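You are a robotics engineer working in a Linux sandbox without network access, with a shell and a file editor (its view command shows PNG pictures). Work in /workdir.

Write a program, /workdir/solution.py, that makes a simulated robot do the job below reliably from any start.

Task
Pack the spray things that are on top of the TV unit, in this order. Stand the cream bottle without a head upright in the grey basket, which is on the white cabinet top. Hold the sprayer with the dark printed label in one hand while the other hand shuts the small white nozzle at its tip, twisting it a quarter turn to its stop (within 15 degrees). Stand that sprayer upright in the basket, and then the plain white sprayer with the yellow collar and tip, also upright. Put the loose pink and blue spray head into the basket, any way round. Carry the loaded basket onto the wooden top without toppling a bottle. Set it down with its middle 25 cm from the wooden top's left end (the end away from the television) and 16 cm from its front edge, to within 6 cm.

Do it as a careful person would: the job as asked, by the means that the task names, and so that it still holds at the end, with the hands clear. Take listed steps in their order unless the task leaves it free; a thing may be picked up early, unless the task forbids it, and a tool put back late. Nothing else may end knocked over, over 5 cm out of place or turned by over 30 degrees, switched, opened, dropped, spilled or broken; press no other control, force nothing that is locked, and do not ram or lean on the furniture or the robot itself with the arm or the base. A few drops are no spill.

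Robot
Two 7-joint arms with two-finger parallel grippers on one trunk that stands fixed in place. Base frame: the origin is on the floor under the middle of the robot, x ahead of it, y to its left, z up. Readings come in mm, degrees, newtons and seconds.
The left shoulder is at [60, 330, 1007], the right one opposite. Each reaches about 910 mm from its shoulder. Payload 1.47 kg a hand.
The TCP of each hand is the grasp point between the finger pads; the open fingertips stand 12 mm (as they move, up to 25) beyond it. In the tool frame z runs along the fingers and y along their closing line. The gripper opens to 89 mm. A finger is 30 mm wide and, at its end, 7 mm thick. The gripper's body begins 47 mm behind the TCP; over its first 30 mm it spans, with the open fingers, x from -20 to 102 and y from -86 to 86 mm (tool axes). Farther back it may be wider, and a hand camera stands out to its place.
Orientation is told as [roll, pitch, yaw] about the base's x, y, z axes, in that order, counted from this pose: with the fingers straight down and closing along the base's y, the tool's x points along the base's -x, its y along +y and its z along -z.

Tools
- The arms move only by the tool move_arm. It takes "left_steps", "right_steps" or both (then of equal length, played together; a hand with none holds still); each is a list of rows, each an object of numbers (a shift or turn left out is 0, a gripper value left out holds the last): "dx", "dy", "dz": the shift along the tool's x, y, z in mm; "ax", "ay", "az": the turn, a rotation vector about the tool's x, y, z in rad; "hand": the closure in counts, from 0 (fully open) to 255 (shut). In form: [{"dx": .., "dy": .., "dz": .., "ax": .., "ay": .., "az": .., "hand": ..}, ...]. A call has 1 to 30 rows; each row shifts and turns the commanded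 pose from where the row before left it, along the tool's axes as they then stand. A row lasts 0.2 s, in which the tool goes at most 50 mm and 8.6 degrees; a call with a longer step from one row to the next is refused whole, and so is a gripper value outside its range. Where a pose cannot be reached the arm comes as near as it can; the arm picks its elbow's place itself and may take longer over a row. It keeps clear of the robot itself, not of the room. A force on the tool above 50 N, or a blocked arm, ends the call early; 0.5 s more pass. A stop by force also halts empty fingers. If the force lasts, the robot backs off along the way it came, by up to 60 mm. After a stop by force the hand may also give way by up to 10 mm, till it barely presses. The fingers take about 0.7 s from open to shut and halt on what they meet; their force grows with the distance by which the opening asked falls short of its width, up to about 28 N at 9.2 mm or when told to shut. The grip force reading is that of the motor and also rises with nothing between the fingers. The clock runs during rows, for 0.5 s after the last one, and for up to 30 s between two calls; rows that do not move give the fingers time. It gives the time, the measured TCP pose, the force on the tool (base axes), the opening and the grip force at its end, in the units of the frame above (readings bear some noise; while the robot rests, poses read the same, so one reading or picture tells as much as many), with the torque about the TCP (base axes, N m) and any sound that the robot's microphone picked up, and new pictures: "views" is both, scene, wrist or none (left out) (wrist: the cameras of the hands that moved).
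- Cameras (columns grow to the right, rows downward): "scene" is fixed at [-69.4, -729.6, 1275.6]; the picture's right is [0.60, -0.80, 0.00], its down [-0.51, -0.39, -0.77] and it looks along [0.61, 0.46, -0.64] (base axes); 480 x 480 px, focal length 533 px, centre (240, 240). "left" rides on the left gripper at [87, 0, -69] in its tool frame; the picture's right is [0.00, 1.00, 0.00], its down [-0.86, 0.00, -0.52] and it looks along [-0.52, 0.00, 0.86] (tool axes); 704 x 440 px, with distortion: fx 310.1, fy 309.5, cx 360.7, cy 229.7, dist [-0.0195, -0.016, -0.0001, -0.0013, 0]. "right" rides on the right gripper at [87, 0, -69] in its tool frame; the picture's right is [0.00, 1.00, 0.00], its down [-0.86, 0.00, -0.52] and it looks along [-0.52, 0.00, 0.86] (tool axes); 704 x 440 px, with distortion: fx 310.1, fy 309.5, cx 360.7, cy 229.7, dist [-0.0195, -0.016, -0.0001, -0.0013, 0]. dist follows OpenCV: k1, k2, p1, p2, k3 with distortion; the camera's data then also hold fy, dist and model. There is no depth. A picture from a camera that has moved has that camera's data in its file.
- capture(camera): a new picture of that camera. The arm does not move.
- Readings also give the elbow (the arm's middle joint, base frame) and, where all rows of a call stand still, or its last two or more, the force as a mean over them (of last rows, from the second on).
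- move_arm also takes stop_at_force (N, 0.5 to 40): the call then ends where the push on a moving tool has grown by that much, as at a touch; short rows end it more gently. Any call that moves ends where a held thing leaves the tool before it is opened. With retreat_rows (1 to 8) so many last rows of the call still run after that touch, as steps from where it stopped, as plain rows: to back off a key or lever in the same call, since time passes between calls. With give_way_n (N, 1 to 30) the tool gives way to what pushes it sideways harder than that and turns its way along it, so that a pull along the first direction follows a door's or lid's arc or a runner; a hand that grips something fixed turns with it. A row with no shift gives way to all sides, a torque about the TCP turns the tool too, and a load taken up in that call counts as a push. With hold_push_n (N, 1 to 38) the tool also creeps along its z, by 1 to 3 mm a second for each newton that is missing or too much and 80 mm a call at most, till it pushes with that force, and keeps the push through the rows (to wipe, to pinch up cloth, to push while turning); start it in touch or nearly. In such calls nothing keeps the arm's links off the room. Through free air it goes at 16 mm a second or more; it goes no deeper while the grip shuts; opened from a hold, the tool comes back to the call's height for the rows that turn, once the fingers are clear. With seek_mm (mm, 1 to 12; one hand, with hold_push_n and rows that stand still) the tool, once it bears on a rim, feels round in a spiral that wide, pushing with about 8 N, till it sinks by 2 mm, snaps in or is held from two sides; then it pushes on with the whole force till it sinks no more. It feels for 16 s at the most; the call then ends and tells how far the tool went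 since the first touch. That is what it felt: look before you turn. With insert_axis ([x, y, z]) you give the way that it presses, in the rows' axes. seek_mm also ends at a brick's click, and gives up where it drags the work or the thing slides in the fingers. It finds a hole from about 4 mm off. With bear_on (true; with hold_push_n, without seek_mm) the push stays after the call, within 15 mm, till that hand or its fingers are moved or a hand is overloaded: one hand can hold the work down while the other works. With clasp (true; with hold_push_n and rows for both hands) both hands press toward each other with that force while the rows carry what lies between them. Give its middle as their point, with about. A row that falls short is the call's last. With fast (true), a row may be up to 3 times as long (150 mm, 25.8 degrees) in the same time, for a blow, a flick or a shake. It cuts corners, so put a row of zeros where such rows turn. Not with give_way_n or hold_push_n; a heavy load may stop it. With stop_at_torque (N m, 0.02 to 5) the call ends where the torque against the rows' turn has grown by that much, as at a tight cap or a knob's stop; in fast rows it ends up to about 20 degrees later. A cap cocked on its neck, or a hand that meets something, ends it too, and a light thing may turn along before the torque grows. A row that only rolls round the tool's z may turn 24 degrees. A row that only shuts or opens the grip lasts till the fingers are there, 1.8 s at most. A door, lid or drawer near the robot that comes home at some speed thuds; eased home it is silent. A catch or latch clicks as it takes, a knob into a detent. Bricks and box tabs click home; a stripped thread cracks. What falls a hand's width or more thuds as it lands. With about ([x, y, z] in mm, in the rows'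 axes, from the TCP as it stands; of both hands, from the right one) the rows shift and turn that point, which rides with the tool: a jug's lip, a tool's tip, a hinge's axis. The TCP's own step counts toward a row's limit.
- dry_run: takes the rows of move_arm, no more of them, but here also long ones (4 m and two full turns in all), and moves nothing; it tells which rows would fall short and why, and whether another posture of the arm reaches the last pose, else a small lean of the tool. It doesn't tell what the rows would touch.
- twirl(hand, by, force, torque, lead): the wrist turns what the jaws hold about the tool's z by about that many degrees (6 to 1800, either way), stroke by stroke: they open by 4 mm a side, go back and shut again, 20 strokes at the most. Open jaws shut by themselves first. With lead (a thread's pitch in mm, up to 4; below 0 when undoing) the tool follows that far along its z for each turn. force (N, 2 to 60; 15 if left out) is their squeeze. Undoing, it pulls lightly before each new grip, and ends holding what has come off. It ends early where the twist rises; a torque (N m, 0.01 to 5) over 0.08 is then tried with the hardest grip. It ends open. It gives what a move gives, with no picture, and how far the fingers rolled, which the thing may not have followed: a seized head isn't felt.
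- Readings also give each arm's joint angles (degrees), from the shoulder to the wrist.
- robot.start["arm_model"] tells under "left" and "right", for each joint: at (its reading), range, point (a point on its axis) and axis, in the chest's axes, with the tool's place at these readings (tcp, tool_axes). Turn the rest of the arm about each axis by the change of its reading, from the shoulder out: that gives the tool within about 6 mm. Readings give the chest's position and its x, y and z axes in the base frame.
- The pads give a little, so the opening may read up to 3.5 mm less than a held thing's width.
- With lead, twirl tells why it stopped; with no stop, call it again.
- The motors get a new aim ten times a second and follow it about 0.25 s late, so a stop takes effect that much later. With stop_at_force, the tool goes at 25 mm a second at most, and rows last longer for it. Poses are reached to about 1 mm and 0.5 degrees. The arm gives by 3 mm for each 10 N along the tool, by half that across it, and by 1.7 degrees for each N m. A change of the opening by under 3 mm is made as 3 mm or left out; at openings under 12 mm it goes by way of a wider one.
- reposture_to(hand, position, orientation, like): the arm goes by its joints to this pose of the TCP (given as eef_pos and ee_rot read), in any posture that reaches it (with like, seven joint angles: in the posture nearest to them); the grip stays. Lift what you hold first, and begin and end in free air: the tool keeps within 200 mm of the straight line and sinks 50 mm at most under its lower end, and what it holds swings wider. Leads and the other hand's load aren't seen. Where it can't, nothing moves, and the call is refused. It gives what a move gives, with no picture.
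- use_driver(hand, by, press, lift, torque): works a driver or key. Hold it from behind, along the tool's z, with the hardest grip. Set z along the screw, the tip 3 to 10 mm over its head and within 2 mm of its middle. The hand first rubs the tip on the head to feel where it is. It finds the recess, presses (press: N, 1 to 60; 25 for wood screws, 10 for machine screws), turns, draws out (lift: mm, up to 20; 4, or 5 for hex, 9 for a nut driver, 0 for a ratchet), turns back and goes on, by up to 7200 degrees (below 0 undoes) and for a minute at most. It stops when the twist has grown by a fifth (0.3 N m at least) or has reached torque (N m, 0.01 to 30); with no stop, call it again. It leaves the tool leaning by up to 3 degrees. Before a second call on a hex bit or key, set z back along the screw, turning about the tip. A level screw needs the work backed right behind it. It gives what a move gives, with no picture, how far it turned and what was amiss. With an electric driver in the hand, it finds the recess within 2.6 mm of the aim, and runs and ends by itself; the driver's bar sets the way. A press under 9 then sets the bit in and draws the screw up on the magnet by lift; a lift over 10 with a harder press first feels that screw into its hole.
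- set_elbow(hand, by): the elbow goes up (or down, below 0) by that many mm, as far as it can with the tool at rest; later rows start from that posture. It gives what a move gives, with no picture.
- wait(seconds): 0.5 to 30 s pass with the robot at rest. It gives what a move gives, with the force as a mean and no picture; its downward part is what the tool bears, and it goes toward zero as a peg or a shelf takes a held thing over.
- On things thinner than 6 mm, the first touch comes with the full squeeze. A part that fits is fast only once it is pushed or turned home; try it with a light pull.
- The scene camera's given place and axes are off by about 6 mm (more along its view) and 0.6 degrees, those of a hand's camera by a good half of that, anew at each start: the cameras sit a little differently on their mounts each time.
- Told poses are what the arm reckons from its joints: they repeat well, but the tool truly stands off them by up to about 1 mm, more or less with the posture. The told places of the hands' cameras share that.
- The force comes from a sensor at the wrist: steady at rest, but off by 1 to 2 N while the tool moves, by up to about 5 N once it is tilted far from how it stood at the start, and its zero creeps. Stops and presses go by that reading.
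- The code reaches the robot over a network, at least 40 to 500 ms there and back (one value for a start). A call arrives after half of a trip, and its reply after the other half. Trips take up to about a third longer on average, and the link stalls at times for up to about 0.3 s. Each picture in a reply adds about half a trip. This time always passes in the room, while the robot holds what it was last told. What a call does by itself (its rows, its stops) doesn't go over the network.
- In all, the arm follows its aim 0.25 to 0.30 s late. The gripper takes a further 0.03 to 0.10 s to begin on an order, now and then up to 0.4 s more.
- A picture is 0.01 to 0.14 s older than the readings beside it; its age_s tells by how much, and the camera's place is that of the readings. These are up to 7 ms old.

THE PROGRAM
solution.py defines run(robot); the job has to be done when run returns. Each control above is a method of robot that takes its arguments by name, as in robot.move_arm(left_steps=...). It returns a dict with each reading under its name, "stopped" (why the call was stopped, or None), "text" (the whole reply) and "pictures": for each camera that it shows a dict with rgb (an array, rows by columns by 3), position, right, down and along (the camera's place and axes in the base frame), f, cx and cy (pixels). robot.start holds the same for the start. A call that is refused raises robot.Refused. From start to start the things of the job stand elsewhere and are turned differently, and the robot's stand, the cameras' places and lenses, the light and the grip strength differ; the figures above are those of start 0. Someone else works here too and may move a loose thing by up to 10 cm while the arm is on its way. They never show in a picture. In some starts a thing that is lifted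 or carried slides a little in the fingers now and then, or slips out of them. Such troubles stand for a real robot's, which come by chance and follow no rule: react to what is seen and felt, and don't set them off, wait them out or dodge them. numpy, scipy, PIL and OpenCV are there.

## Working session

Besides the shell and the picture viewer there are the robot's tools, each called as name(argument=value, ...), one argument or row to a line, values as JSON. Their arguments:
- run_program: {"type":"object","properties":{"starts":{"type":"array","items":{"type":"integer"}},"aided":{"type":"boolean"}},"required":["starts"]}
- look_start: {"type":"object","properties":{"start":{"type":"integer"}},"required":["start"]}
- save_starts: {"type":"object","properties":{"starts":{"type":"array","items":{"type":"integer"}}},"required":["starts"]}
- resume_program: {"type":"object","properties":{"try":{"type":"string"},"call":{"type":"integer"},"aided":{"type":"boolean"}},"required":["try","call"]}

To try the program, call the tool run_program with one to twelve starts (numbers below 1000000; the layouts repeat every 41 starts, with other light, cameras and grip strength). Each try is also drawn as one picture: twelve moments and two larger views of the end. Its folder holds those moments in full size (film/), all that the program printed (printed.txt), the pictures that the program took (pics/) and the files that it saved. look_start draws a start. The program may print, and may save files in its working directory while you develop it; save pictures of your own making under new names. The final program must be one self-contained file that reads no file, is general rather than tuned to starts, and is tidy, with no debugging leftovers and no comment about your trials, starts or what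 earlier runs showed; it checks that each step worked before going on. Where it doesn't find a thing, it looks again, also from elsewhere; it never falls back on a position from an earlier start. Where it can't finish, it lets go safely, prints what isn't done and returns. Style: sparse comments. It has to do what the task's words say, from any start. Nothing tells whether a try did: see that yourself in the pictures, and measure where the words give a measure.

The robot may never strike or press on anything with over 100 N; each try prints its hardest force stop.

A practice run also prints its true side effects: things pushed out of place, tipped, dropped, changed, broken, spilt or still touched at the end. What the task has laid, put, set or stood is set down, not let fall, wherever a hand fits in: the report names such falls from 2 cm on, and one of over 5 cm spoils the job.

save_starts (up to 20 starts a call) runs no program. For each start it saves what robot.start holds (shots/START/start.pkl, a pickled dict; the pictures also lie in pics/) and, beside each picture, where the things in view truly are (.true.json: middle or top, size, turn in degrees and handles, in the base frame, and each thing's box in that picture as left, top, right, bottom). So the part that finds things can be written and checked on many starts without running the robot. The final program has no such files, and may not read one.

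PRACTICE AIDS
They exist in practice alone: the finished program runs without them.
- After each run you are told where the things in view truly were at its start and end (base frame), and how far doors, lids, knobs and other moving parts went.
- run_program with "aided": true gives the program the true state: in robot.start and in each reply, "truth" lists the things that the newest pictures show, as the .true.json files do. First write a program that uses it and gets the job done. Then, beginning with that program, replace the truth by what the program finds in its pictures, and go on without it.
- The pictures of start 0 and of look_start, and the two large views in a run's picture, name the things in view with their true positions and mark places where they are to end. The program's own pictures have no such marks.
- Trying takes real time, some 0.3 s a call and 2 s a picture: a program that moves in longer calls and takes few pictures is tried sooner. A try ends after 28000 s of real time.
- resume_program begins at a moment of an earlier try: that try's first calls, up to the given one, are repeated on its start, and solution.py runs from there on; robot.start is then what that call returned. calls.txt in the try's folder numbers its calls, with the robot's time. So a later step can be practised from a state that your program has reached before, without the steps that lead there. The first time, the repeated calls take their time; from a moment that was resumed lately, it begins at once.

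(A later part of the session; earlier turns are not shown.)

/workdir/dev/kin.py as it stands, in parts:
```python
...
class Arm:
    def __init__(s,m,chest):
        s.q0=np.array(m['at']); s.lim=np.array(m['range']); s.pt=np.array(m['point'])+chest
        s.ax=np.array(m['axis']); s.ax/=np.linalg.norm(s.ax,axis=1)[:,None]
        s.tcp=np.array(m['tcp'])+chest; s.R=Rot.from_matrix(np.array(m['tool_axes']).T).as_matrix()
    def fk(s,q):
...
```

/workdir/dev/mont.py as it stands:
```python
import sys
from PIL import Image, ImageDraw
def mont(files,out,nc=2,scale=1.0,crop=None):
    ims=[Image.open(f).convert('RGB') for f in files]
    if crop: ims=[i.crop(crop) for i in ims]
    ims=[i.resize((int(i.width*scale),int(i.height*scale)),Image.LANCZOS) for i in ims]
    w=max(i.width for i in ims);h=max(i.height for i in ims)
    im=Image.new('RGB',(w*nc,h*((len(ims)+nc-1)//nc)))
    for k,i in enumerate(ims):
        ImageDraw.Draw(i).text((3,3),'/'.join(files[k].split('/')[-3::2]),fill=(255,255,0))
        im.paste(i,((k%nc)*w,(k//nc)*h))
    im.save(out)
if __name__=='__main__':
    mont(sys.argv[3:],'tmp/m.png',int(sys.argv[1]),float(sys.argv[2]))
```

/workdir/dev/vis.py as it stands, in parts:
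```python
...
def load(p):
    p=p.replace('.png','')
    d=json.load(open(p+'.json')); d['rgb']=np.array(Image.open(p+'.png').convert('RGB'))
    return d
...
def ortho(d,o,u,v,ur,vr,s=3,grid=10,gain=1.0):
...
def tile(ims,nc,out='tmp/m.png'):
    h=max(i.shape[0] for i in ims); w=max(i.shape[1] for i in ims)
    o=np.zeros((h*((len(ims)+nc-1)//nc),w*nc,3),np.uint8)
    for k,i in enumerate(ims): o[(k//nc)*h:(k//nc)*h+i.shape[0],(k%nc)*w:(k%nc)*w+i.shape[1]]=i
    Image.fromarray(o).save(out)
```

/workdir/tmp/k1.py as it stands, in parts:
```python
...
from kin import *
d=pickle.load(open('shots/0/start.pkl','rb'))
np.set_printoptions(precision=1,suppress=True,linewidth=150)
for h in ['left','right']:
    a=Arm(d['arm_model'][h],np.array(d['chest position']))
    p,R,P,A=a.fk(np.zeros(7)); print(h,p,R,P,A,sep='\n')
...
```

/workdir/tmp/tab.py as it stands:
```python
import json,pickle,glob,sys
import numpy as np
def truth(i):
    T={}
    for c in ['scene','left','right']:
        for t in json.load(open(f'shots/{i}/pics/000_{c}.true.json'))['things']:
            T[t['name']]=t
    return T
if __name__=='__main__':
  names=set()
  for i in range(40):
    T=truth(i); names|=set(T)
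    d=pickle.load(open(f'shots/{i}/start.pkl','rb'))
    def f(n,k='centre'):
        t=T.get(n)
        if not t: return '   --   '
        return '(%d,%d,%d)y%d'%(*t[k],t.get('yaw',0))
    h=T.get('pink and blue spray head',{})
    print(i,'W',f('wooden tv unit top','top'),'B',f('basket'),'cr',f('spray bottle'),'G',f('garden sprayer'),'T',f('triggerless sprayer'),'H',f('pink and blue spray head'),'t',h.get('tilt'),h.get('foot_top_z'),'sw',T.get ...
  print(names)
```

View /workdir/tmp/m.png

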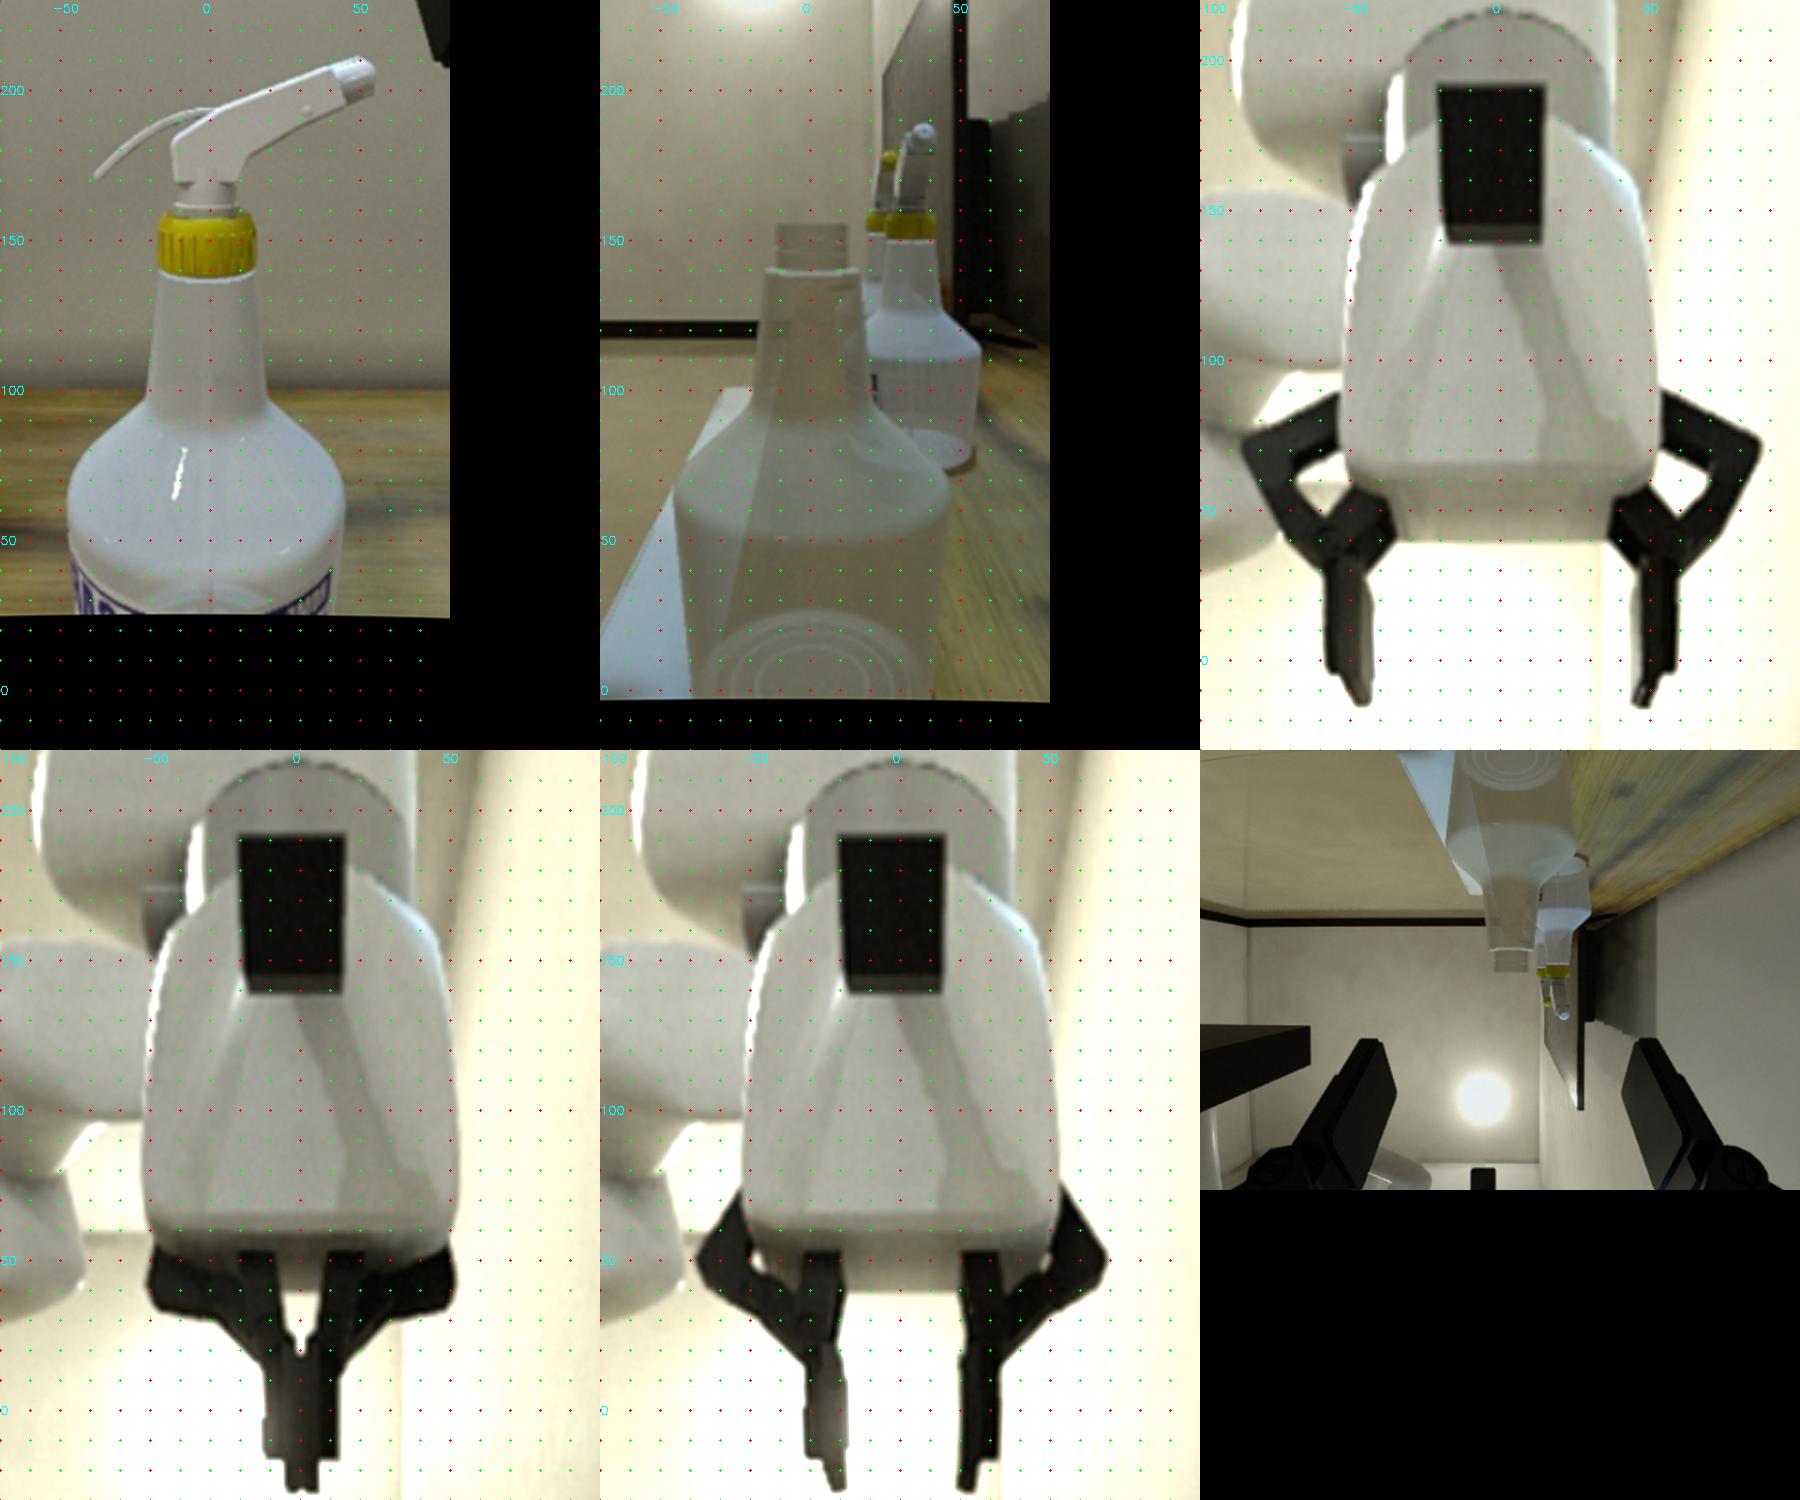

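```bash
cd /workdir
cat > dev/p1_base.py <<'E'
import itertools
from dataclasses import dataclass

import cv2
import numpy as np
from scipy import ndimage, optimize
from scipy.spatial.transform import Rotation

UP = np.array([0.0, 0.0, 1.0])
DOWNWARD = np.diag([-1.0, 1.0, -1.0])
CAMERA = np.array([87.0, 0.0, -69.0])
CAMERA_AXIS = np.array([-0.52, 0.0, 0.854])


# ---------------------------------------------------------------- geometry

def unit(v):
    v = np.asarray(v, float)
    return v / np.maximum(np.linalg.norm(v, axis=-1, keepdims=True), 1e-9)


def norm(v):
    return np.linalg.norm(v, axis=-1)


def turn(axis, degrees):
    vector = unit(axis) * np.radians(np.asarray(degrees, float))[..., None]
    return Rotation.from_rotvec(vector.reshape(-1, 3)).as_matrix().reshape(vector.shape + (3,))


def yawed(degrees):
    return turn(UP, degrees)


def angle_between(a, b):
    return np.degrees(np.arccos(np.clip(np.sum(unit(a) * unit(b), -1), -1, 1)))


def bearing(v):
    return np.degrees(np.arctan2(v[..., 1], v[..., 0]))


def wrap(degrees, period=360):
    return (degrees + period / 2) % period - period / 2


def aim(heading, tilt, roll):
    """Tool axes: fingers tilted from straight down toward a heading; at roll 180 the camera is on top."""
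    return yawed(heading) @ turn([0, -1, 0], tilt) @ yawed(roll) @ DOWNWARD


@dataclass
class Pose:
    p: np.ndarray
    R: np.ndarray

    def __post_init__(self):
        self.p = np.asarray(self.p, float)

    def __matmul__(self, other):
        return Pose(self.p + (self.R @ other.p[..., None])[..., 0], self.R @ other.R)

    def __getitem__(self, index):
        return Pose(self.p[index], self.R[index])

    def __len__(self):
        return len(self.p)

    @property
    def inverse(self):
        back = np.swapaxes(self.R, -1, -2)
        return Pose(-(back @ self.p[..., None])[..., 0], back)

    def apply(self, points):
        return points @ np.swapaxes(self.R, -1, -2) + self.p[..., None, :]

    def at(self, point):
        return self.p + self.R @ np.asarray(point, float)

    def local(self, points):
        return (points - self.p) @ self.R

    def shifted(self, by):
        return Pose(self.p + by, self.R)

    def backed(self, distance):
        return Pose(self.p - distance * self.R[..., 2], self.R)

    def toward(self, other, share):
        twist = Rotation.from_matrix(self.R.T @ other.R).as_rotvec()
        share = np.asarray(share, float)[..., None]
        return Pose(self.p + share * (other.p - self.p), self.R @ Rotation.from_rotvec(share * twist).as_matrix())

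    def gap(self, other):
        return norm(self.p - other.p), np.degrees(Rotation.from_matrix(self.R.T @ other.R).magnitude())


def stack(poses):
    return Pose(np.array([pose.p for pose in poses]), np.array([pose.R for pose in poses]))


def camera_at(position, R):
    return Pose(np.asarray(position, float) - R @ CAMERA, R)
E
cat > dev/p2_kin.py <<'E'


# ---------------------------------------------------------------- kinematics

class Kinematics:
    def __init__(self, model, chest):
        self.zero = np.array(model["at"])
        self.low, self.high = np.array(model["range"]).T
        self.points = chest.apply(np.array(model["point"]))
        self.axes = unit(model["axis"]) @ chest.R.T
        self.tool = chest @ Pose(model["tcp"], Rotation.from_matrix(np.array(model["tool_axes"]).T).as_matrix())
        self.cross = np.cross(np.eye(3), self.axes[:, None])
        self.shoulder = self.points[0]
        self.sense = np.sign(self.axes[0, 2])

    def forward(self, q):
        """The tool's poses and the joints' points and axes for rows of joint angles."""
        angle = np.radians(q - self.zero)[..., None, None]
        turns = np.eye(3) + np.sin(angle) * self.cross + (1 - np.cos(angle)) * (self.cross @ self.cross)
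        R, shift = np.eye(3)[None], np.zeros((len(q), 3))
        points, axes = np.empty((len(q), 7, 3)), np.empty((len(q), 7, 3))
        for i in range(7):
            points[:, i], axes[:, i] = R @ self.points[i] + shift, R @ self.axes[i]
            R = R @ turns[:, i]
            shift = points[:, i] - R @ self.points[i]
        return Pose(R @ self.tool.p + shift, R @ self.tool.R), points, axes

    def solve(self, goal, q, rest=None, rounds=45):
        """Joint angles for the goals, from the seeds q; the free elbow is drawn toward rest."""
        q = np.array(q, float)
        pull = np.array([0.0, 0.0, 1.0, 0.0, 0.6, 0.0, 0.0])
        for k in range(rounds):
            tool, points, axes = self.forward(q)
            error = np.c_[(goal.p - tool.p) / 300, Rotation.from_matrix(goal.R @ tool.inverse.R).as_rotvec()]
            J = np.concatenate([np.cross(axes, tool.p[:, None] - points) / 300, axes], 2)
            drift = np.zeros_like(q)
            if rest is not None and k < rounds - 12:
                cramp = np.maximum(self.low + 25 - q, 0) - np.maximum(q - self.high + 25, 0)
                drift = np.radians(0.25 * pull * (rest - q) + 0.5 * cramp)
            residue = error - np.einsum("nij,ni->nj", J, drift)
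            step = drift + (J @ np.linalg.solve(np.swapaxes(J, 1, 2) @ J + 4e-4 * np.eye(6), residue[..., None]))[..., 0]
            step *= np.minimum(1, 0.35 / (np.abs(step).max(1, keepdims=True) + 1e-9))
            q = np.clip(q + np.degrees(step), self.low + 4, self.high - 4)
        return q, np.abs(error).max(1) < 2e-3

    def seeds(self, goal):
        """Elbow-up postures in the upright plane through the shoulder and each goal."""
        reach = goal.backed(247).p - self.shoulder
        q = np.tile([0.0, 60, 0, 100, 0, 0, 0], (len(reach), 1))
        q[:, 0] = self.sense * bearing(reach)
        outward = unit(reach * [1, 1, 0])
        q[:, 5] = 20 - np.degrees(np.arctan2(np.sum(goal.R[..., 2] * outward, 1), -goal.R[:, 2, 2]))
        tool, _, axes = self.forward(q)
        roll = np.arctan2(np.sum(np.cross(tool.R[..., 0], goal.R[..., 0]) * axes[:, 6], 1),
                          np.sum(tool.R[..., 0] * goal.R[..., 0], 1))
        q[:, 6] = np.clip(np.degrees(roll), -165, 165)
        return q

    def postures(self, goal):
        return self.solve(goal, self.seeds(goal), rest=np.zeros(7))
E
cat > dev/x2.py <<'E'

import json, pickle
np.set_printoptions(precision=1,suppress=True,linewidth=170)
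LOG=open('log.txt','w')
def log(*a): print(*a,file=LOG,flush=True)
def to_rpy(R): return [float(v) for v in Rotation.from_matrix(R@DOWNWARD).as_euler('xyz',degrees=True)]
class Bot:
    def __init__(s,robot):
        s.r=robot; s.T={}; s.upd(robot.start)
        st=robot.start
        am=st.get('arm_model') or pickle.load(open('/workdir/shots/0/start.pkl','rb'))['arm_model']
        ch=Pose(st['chest position'],np.array(st['chest axes']).T)
        s.K={h:Kinematics(am[h],ch) for h in ('left','right')}
    def upd(s,r):
        s.s=r
        for t in r.get('truth',[]): s.T[t['name']]=t
        return r
    def pose(s,h): return Pose(s.s[h+'_eef_pos'],Rotation.from_euler('xyz',s.s[h+'_ee_rot'],degrees=True).as_matrix()@DOWNWARD)
    def rows(s,h,way,step=45,turn=8,n=None):
        a=s.pose(h); out=[]
        for w in way:
            d,g=a.gap(w); k=n or max(1,int(np.ceil(max(d/step,g/turn))))
            P=a.toward(w,np.arange(k+1)/k)
            for i in range(k):
                D=P[i].inverse@P[i+1]
                out.append(dict(zip(['dx','dy','dz','ax','ay','az'],map(float,np.r_[D.p,Rotation.from_matrix(D.R).as_rotvec()]))))
            a=w
        return out
    def rep(s,h,goal,tag):
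        log(tag,h,'t',s.s['time'],'at',s.pose(h).p,'err',np.array(s.pose(h).gap(goal)),'q',s.s[h+'_joint angles'],'F',s.s[h+'_contact_force'],'M',s.s[h+'_moment'],'o',s.s[h+'_opening'],s.s['stopped'] or '')
    def go(s,h,*way,step=45,turn=8,views=None,**k):
        rows=s.rows(h,way,step,turn)
        for i in range(0,len(rows),30):
            kk=dict(k)
            if views and i+30>=len(rows): kk['views']=views
            r=s.upd(s.r.move_arm(**{h+'_steps':rows[i:i+30]},**kk))
            if r['stopped']: break
        s.rep(h,way[-1],'go'); return r
    def jump(s,h,goal,look=False):
        q,ok=s.K[h].postures(stack([goal]))
        if not ok[0]: log('NO IK',h,goal.p,q[0]); return False
        try: r=s.upd(s.r.reposture_to(hand=h,position=[float(v) for v in goal.p],orientation=to_rpy(goal.R),like=[float(v) for v in q[0]]))
        except s.r.Refused as e: log('REFUSED',h,goal.p,q[0],e); return False
        s.rep(h,goal,'jump'); 
        if np.abs(q[0]-s.s[h+'_joint angles']).max()>3: log('   wanted',q[0])
        if look: s.cap(h)
        return True
    def cap(s,c):
        r=s.r.capture(camera=c)
        for t in r.get('truth',[]): s.T[t['name']]=t
        return r
    def grip(s,h,c,**k):
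        r=s.upd(s.r.move_arm(**{h+'_steps':[{'hand':c}]},**k))
        log(h,'grip',c,'open',r[h+'_opening'],r[h+'_grasp_force'],'F',r[h+'_contact_force'],'M',r[h+'_moment'],r['stopped'])
        return r
    def weigh(s,h):
        r=s.upd(s.r.wait(seconds=1)); log('weigh',h,r[h+'_contact_force'],r[h+'_moment'],r[h+'_opening'])
def head_pose(T):
    n=T['pink and blue spray head nozzle']; t=T['pink and blue spray head trigger']
    X=unit(n['axis']); Y=unit(t['axis']); Y=unit(Y-X*(X@Y)); R=np.c_[X,Y,np.cross(X,Y)]
    return Pose(T['pink and blue spray head']['centre'],R)
E
cat > dev/e3.py <<'E'
def run(robot):
    b=Bot(robot)
    b.jump('left',Pose([480,200,850],aim(0,0,0)),True)
    H=head_pose(b.T); log(H, H.local(np.array([b.T['pink and blue spray head nozzle'][k] for k in ('centre','pivot')]+[b.T['pink and blue spray head trigger'][k] for k in ('centre','pivot')])))
    c=H.p.copy()
    b.jump('right',Pose([450,-330,850],aim(0,20,180)))
    log(b.cap('right')['text'])
    for hd,tl,d in [(20,0,120),(-40,20,130),(-40,40,130),(-70,45,130),(0,25,150)]:
        R=aim(hd,tl,0)
        b.jump('left',camera_at(c+[0,0,20]-(d+110)*R@CAMERA_AXIS,R),True)
    b.jump('left',Pose([480,200,850],aim(0,0,0)))
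    for hd,tl,d in [(50,30,150),(70,45,160)]:
        R=aim(hd,tl,0)
        b.jump('right',camera_at(c+[0,0,40]-(d+110)*R@CAMERA_AXIS,R),True)
    b.jump('right',Pose([450,-330,850],aim(0,20,180)))
E
cat dev/p1_base.py dev/p2_kin.py dev/x2.py dev/e3.py > solution.py; cat > tmp/k2.py <<'E'
import sys,time; sys.path.insert(0,'.'); sys.path.insert(0,'tmp')
import os; os.chdir('/workdir')
exec(open('solution.py').read().replace("open('log.txt','w')","sys.stdout"))
from tab import truth
st=pickle.load(open('shots/0/start.pkl','rb'))
ch=Pose(st['chest position'],np.array(st['chest axes']).T)
K={h:Kinematics(st['arm_model'][h],ch) for h in ('left','right')}
for h,g in [('left',Pose([480,200,850],aim(0,0,0))),('right',Pose([450,-330,850],aim(0,20,180))),('right',Pose([448,-320,572],aim(0,38,180))),('right',Pose([640,110,553],aim(37,38,180))),('left',Pose([450,-100,750],aim(-90,68,180)))]:
    t=time.time(); print(K[h].postures(stack([g])),time.time()-t)
for i in [15,24,0,21]:
    T=truth(i); H=head_pose(T); print(i,H.p,H.R[:,2],H.local(np.array([T['pink and blue spray head nozzle'][k] for k in ('centre','pivot')]+[T['pink and blue spray head trigger'][k] for k in ('centre','pivot')])))
E
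python3 tmp/k2.py
```

```text
(array([[  15.1,    4.2,    2. ,  132.9,   -0.2,   42.8, -162.6]]), array([ True])) 0.012790203094482422
(array([[  0. , -12.8,   0. , 160.6,  -0. ,  12.2,   0. ]]), array([ True])) 0.01165461540222168
(array([[  3. ,  71.5,  -0.3, 140.9,   1.7, -70.4,   1.9]]), array([ True])) 0.01280832290649414
(array([[ 37.4,  86.2,  -0.2,  67.7,   0.1, -11.9,   0.3]]), array([ True])) 0.013679027557373047
(array([[ 36.6,  66.1, -15.5, 100.5, -64.7, -74. ,  20.2]]), array([ True])) 0.011776924133300781Traceback (most recent call last):
  File "/workdir/tmp/k2.py", line 11, in <module>
    T=truth(i); H=head_pose(T); print(i,H.p,H.R[:,2],H.local(np.array([T['pink and blue spray head nozzle'][k] for k in ('centre','pivot')]+[T['pink and blue spray head trigger'][k] for k in ('centre','pivot')])))
                  ~~~~~~~~~^^^
  File "<string>", line 222, in head_pose
KeyError: 'pink and blue spray head nozzle'
```

```bash
cd /workdir; cat > tmp/k3.py <<'E'
import sys,time; sys.path.insert(0,'.'); sys.path.insert(0,'tmp')
exec(open('solution.py').read().replace("open('log.txt','w')","sys.stdout"))
from tab import truth
for i in range(40):
    T=truth(i)
    try: H=head_pose(T)
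    except KeyError as e: print(i,e,[k for k in T if 'pink' in k]); continue
    if i<12: print(i,H.p,H.R[:,2].round(2)*100,H.local(np.array([T['pink and blue spray head nozzle'][k] for k in ('centre','pivot')]+[T['pink and blue spray head trigger'][k] for k in ('centre','pivot')])).ravel())
E
python3 tmp/k3.py
```

```text
0 [706.  82. 442.] [  6. -99. -11.] [44.4  0.1 82.3 38.4 -0.1 82.  24.   0.4 52.8 21.6  0.2 77.9]
1 [684.  40. 513.] [  0. -10. -99.] [43.   0.1 81.7 37.  -0.2 82.1 23.8  0.2 52.7 21.3  0.2 77.5]
2 [636.  11. 514.] [ -1. -30. -95.] [43.1  0.6 82.8 37.1  0.8 82.  24.3  0.2 52.8 21.5  0.1 78.1]
3 'pink and blue spray head nozzle' ['pink and blue spray head']
4 [686. -18. 513.] [  -4.    9. -100.] [44.6 -0.  81.9 37.9  0.6 82.2 24.6  0.8 52.7 22.1  0.8 77.6]
5 'pink and blue spray head nozzle' ['pink and blue spray head', 'pink and blue spray head trigger']
6 'pink and blue spray head nozzle' ['pink and blue spray head']
7 'pink and blue spray head nozzle' ['pink and blue spray head']
8 'pink and blue spray head nozzle' ['pink and blue spray head']
9 'pink and blue spray head nozzle' ['pink and blue spray head', 'pink and blue spray head trigger']
10 'pink and blue spray head trigger' ['pink and blue spray head', 'pink and blue spray head nozzle']
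11 'pink and blue spray head nozzle' ['pink and blue spray head', 'pink and blue spray head trigger']
12 'pink and blue spray head nozzle' ['pink and blue spray head', 'pink and blue spray head trigger']
13 'pink and blue spray head nozzle' ['pink and blue spray head']
15 'pink and blue spray head nozzle' ['pink and blue spray head']
16 'pink and blue spray head nozzle' ['pink and blue spray head']
17 'pink and blue spray head trigger' ['pink and blue spray head', 'pink and blue spray head nozzle']
20 'pink and blue spray head nozzle' ['pink and blue spray head']
21 'pink and blue spray head nozzle' ['pink and blue spray head']
23 'pink and blue spray head nozzle' ['pink and blue spray head']
25 'pink and blue spray head nozzle' ['pink and blue spray head']
26 'pink and blue spray head nozzle' ['pink and blue spray head', 'pink and blue spray head trigger']
27 'pink and blue spray head nozzle' ['pink and blue spray head']
28 'pink and blue spray head nozzle' ['pink and blue spray head']
29 'pink and blue spray head nozzle' ['pink and blue spray head', 'pink and blue spray head trigger']
30 'pink and blue spray head nozzle' ['pink and blue spray head']
31 'pink and blue spray head nozzle' ['pink and blue spray head']
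32 'pink and blue spray head nozzle' ['pink and blue spray head']
33 'pink and blue spray head trigger' ['pink and blue spray head', 'pink and blue spray head nozzle']
35 'pink and blue spray head nozzle' ['pink and blue spray head']
36 'pink and blue spray head nozzle' ['pink and blue spray head', 'pink and blue spray head trigger']
37 'pink and blue spray head nozzle' ['pink and blue spray head']
39 'pink and blue spray head nozzle' ['pink and blue spray head']
```

```bash
cd /workdir; cat > dev/e3.py <<'E'
def run(robot):
    b=Bot(robot)
    b.jump('left',Pose([480,200,850],aim(0,0,0)),True)
    c=np.array(b.T['pink and blue spray head']['centre']); c[2]=490
    b.jump('right',Pose([450,-330,850],aim(0,20,180)),True)
    for hd,tl,d in [(0,0,150),(-40,0,150),(-45,25,170),(-10,15,170)]:
        R=aim(hd,tl,0)
        b.jump('left',camera_at(c+[0,0,20]-(d+110)*R@CAMERA_AXIS,R),True)
    b.jump('left',Pose([480,200,850],aim(0,0,0)))
    for hd,tl,d in [(0,15,170),(50,5,170)]:
        R=aim(hd,tl,0)
        b.jump('right',Pose([450,-200,850],aim(hd,0,0)))
        b.jump('right',camera_at(c+[0,0,40]-(d+110)*R@CAMERA_AXIS,R),True)
    b.jump('right',Pose([450,-200,850],aim(hd,0,0)))
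    json.dump(b.T,open('T.json','w'))
    log(b.s['text'])
E
cat dev/p1_base.py dev/p2_kin.py dev/x2.py dev/e3.py > solution.py
```

```text
(no output)
```

run_program(
  starts=[15],
  aided=true,
)

```text
start 15: the program ran to its end; ended at 56 s after 20 calls; force stops 0; side effects: none; picture: runs/005_start15/film.png
truly, at the start (base frame, mm): spray bottle middle [500.0, -184.0, 519.0], turned 95.0 degrees; grey basket top [593.0, 63.0, 423.0], turned 4.0 degrees; garden sprayer middle [550.0, -374.0, 519.0], turned -90.0 degrees; triggerless white spray head nozzle middle [550.0, -326.0, 645.0], turned to 90.0 degrees (shut 0.0, open 90.0); triggerless sprayer middle [550.0, -544.0, 519.0], turned -90.0 degrees; pink and blue spray head middle [682.0, -93.0, 535.0], turned 94.0 degrees; basket middle [593.0, 63.0, 473.0], turned 4.0 degrees; wooden tv unit top top [610.0, -340.0, 442.0], turned -90.0 degrees; triggerless white spray head middle [550.0, -370.0, 550.0], turned -90.0 degrees; triggerless yellow-tipped spray head nozzle middle [550.0, -496.0, 645.0], turned to 90.0 degrees (shut 0.0, open 90.0); ceiling light switch middle [753.0, 82.0, 625.0], turned to 6.0 degrees (shut -6.0, open 6.0); wall lights switch middle [753.0, 51.0, 625.0], turned to 6.0 degrees (shut -6.0, open 6.0); tv light switch middle [753.0, 20.0, 625.0], turned to 6.0 degrees (shut -6.0, open 6.0); triggerless yellow-tipped spray head middle [550.0, -540.0, 550.0], turned -90.0 degrees
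truly, at the end (base frame, mm): spray bottle middle [500.0, -184.0, 519.0], turned 95.0 degrees; grey basket top [593.0, 63.0, 423.0], turned 4.0 degrees; garden sprayer middle [550.0, -374.0, 519.0], turned -90.0 degrees; triggerless white spray head nozzle middle [550.0, -326.0, 645.0], turned to 90.0 degrees (shut 0.0, open 90.0); triggerless sprayer middle [550.0, -544.0, 519.0], turned -90.0 degrees; pink and blue spray head middle [682.0, -93.0, 535.0], turned 94.0 degrees; basket middle [593.0, 63.0, 473.0], turned 4.0 degrees; wooden tv unit top top [610.0, -340.0, 442.0], turned -90.0 degrees; triggerless white spray head middle [550.0, -370.0, 550.0], turned -90.0 degrees; ceiling light switch middle [753.0, 82.0, 625.0], turned to 6.0 degrees (shut -6.0, open 6.0); triggerless yellow-tipped spray head nozzle middle [550.0, -496.0, 645.0], turned to 90.0 degrees (shut 0.0, open 90.0); wall lights switch middle [753.0, 51.0, 625.0], turned to 6.0 degrees (shut -6.0, open 6.0); tv light switch middle [753.0, 20.0, 625.0], turned to 6.0 degrees (shut -6.0, open 6.0); triggerless yellow-tipped spray head middle [550.0, -540.0, 550.0], turned -90.0 degrees; pink and blue spray head trigger middle [684.0, -122.0, 485.0], turned to -0.0 degrees (shut 0.0, open 20.0)
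truly, parts that move: triggerless white spray head nozzle turns from 0 (shut) to 90 (open) degrees: 90 at the start, 90 to 90 on the way, 90 at the end; triggerless yellow-tipped spray head nozzle turns from 0 (shut) to 90 (open) degrees: 90 at the start, 90 to 90 on the way, 90 at the end; ceiling light switch turns from -6 (shut) to 6 (open) degrees: 6 at the start, 6 to 6 on the way, 6 at the end; wall lights switch turns from -6 (shut) to 6 (open) degrees: 6 at the start, 6 to 6 on the way, 6 at the end; tv light switch turns from -6 (shut) to 6 (open) degrees: 6 at the start, 6 to 6 on the way, 6 at the end; pink and blue spray head trigger turns from 0 (shut) to 20 (open) degrees: -0 at the start, -0 to -0 on the way, -0 at the end; pink and blue spray head nozzle turns from 0 (shut) to 90 (open) degrees: 90 at the start, 90 to 90 on the way, 90 at the end
```

```bash
cd /workdir; r=runs/005_start15; ls $r $r/pics | grep -v json| tr '\n' ' '; cut -c1-230 $r/log.txt | head -18; python3 dev/mont.py 2 1.1 $(ls $r/pics/0*.png | grep -v 000_ | tail -6)
```

```text
runs/005_start15: calls.txt film film.png log.txt pics printed.txt solution.py  runs/005_start15/pics: 000_left.png 000_right.png 000_scene.png 002_left.png 005_right.png 007_left.png 011_left.png 013_left.png 016_left.png 021_right.png 025_right.png jump left t 2.5 at [480.1 199.9 850.5] err [0.5 0.1] q [14.0, 4.2, 3.3, 132.9, -0.5, 43.0, -162.4] F [-0.1, -0.1, 0.0] M [0.02, -0.01, 0.01] o 88.8 
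jump right t 7.4 at [ 449.7 -330.   850. ] err [0.3 0.3] q [-0.3, -12.9, 0.4, 160.6, 1.2, 12.4, -0.9] F [-0.3, -0.3, 0.1] M [0.03, -0.05, 0.01] o 88.8 
jump left t 12.3 at [634.  -92.8 663.2] err [0.3 0.3] q [35.3, 81.2, 2.9, 36.4, -3.0, 62.5, -142.6] F [-0.1, 0.0, -0.1] M [0.0, -0.02, 0.0] o 88.8 
   wanted [  36.4   81.1    0.    36.6    0.    62.3 -143.6]
jump left t 20.6 at [645.  -62.1 662.9] err [0.2 0.1] q [38.6, 76.5, -10.8, 46.1, 12.3, 58.2, 169.6] F [-0.4, 0.0, 0.0] M [-0.01, -0.07, 0.0] o 88.8 
jump left t 24.1 at [593.9  -4.  639.5] err [0.7 0.3] q [23.7, 56.0, 9.7, 104.6, 12.6, -4.3, 149.6] F [0.4, -0.3, -0.7] M [-0.01, 0.04, 0.0] o 88.8 
   wanted [ 23.   56.    9.9 104.6   8.6  -4.2 153.1]
jump left t 32.0 at [583.  -75.8 658.8] err [0.5 0.1] q [42.8, 57.5, -4.8, 88.1, -9.6, 21.8, -140.7] F [-0.4, 0.1, -0.4] M [-0.03, -0.07, 0.0] o 88.8 
   wanted [  44.7   57.6   -6.9   88.3   -5.5   21.5 -143.4]
jump left t 35.5 at [479.8 200.5 850. ] err [0.5 0.3] q [18.0, 4.0, -0.8, 133.4, 0.0, 42.3, -162.8] F [0.0, 0.1, 0.0] M [-0.03, 0.0, 0.0] o 88.8 
jump right t 39.9 at [ 450.5 -199.9  850. ] err [0.5 0.3] q [20.1, -0.7, -1.6, 138.9, -0.2, 41.6, -161.5] F [0.0, 0.1, -0.1] M [0.0, 0.0, 0.01] o 88.8 
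jump right t 42.0 at [581.9 -92.5 679.1] err [0.7 0.2] q [32.8, 43.1, -7.9, 114.0, -8.7, 10.2, -144.0] F [-0.2, 0.4, 0.3] M [-0.05, -0.02, -0.02] o 88.8 
   wanted [  34.6   43.2   -9.3  114.4   -4.6    9.6 -147. ]
jump right t 49.9 at [ 449.8 -200.6  850.2] err [0.7 0.3] q [23.8, -0.9, -5.4, 139.2, -0.2, 41.4, 148.6] F [-0.1, 0.6, 0.3] M [-0.08, -0.01, 0.0] o 88.8 
   wanted [ 18.4  -0.6  -0.  138.8  -0.   41.8 148.4]
jump right t 52.3 at [ 635.3 -149.1  694.5] err [0.4 0. ] q [16.5, 46.5, 0.5, 98.4, 4.6, 31.0, 143.0] F [0.1, 0.5, 0.0] M [-0.07, 0.01, -0.01] o 88.8 
jump right t 55.4 at [ 450.1 -200.1  850.4] err [0.4 0.3] q [21.1, -0.8, -2.8, 139.1, 0.1, 41.4, 148.2] F [0.1, 0.4, 0.2] M [-0.06, 0.01, 0.0] o 88.8 
time: 55.4
```

View /workdir/tmp/m.png

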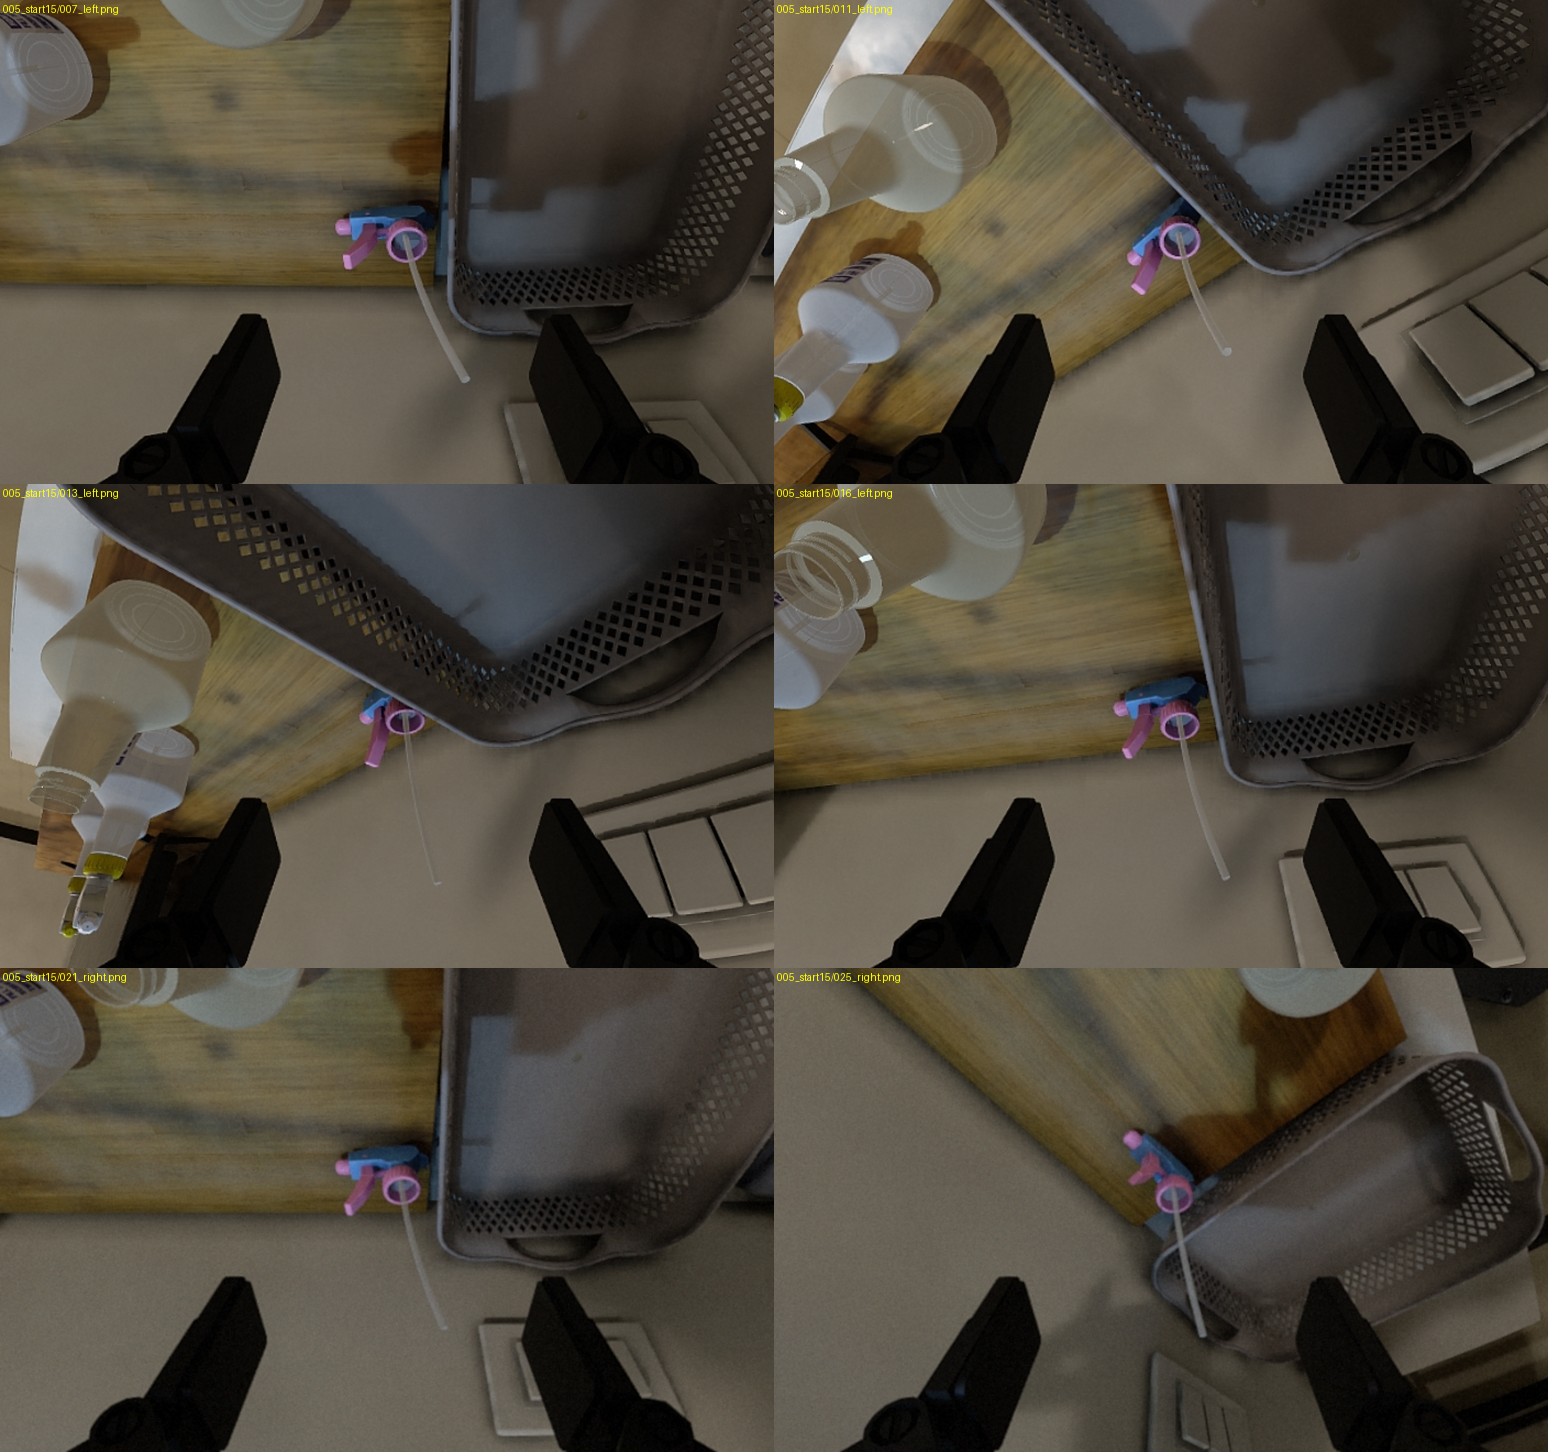

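```bash
cd /workdir; cat > tmp/o2.py <<'E'
import sys; sys.path.insert(0,'dev'); sys.path.insert(0,'tmp')
from vis import *
exec(open('dev/p1_base.py').read()); exec(open('dev/x2.py').read().replace("open('log.txt','w')","sys.stdout"))
from tab import truth
r='runs/005_start15/pics/'
T=json.load(open('runs/005_start15/T.json')); print(T['pink and blue spray head'],T['pink and blue spray head trigger'])
t=T['pink and blue spray head trigger']; Y=unit(t['axis']); c=np.array(T['pink and blue spray head']['centre'])
d=np.array(t['pivot'])-c; d=unit(d-Y*(d@Y)); a=np.degrees(np.arctan2(21.6,77.9))
Z=turn(Y,-a)@d; X=np.cross(Y,Z); print(X*100,Y*100,Z*100)
ims=[ortho(load(r+n),c,X,Z,(-60,60),(-110,110),3.5,gain=1.5) for n in ['016_left','021_right']]
H=head_pose(truth(0))
ims.append(ortho(load('runs/003_start0/pics/009_left'),H.p,H.R[:,0],H.R[:,2],(-60,60),(-110,110),3.5,gain=1.3))
ims.append(ortho(load('runs/003_start0/pics/004_right'),H.p,H.R[:,0],H.R[:,2],(-60,60),(-110,110),3.5,gain=1.3))
tile(ims,4,'tmp/m.png')
def B(c,yaw): return np.array(c,float),yawed(yaw)[:,0],yawed(yaw)[:,1]
ims=[]
for f,c,yaw,z in [('runs/003_start0/pics/008_left',[522,168,420],3,100),('runs/003_start0/pics/008_left',[522,168,420],3,3),('runs/005_start15/pics/002_left',[593,63,420],4,100),('runs/005_start15/pics/002_left',[593,63,420],4,3)]:
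    o,u,v=B(c,yaw); ims.append(ortho(load(f),o+[0,0,z],u,v,(-185,185),(-140,140),2.3,gain=1.8))
tile(ims,2,'tmp/m2.png')
E
python3 tmp/o2.py
```

```text
{'name': 'pink and blue spray head', 'centre': [682.0, -93.0, 535.0], 'size': [75.0, 33.0, 189.0], 'yaw': 94.0, 'tilt': 174, 'foot_top_z': [437.0, 633.0]} {'name': 'pink and blue spray head trigger', 'centre': [684.0, -122.0, 485.0], 'handles': [[684.0, -130.0, 499.0]], 'moves': 'turns', 'axis': [-1.0, -0.06, 0.0], 'pivot': [684.0, -122.0, 460.0], 'now': -0.0, 'shut_open': [0.0, 20.0]}
[  6.  -99.3   9.9] [-99.8  -6.    0. ] [  0.6  -9.9 -99.5]
```

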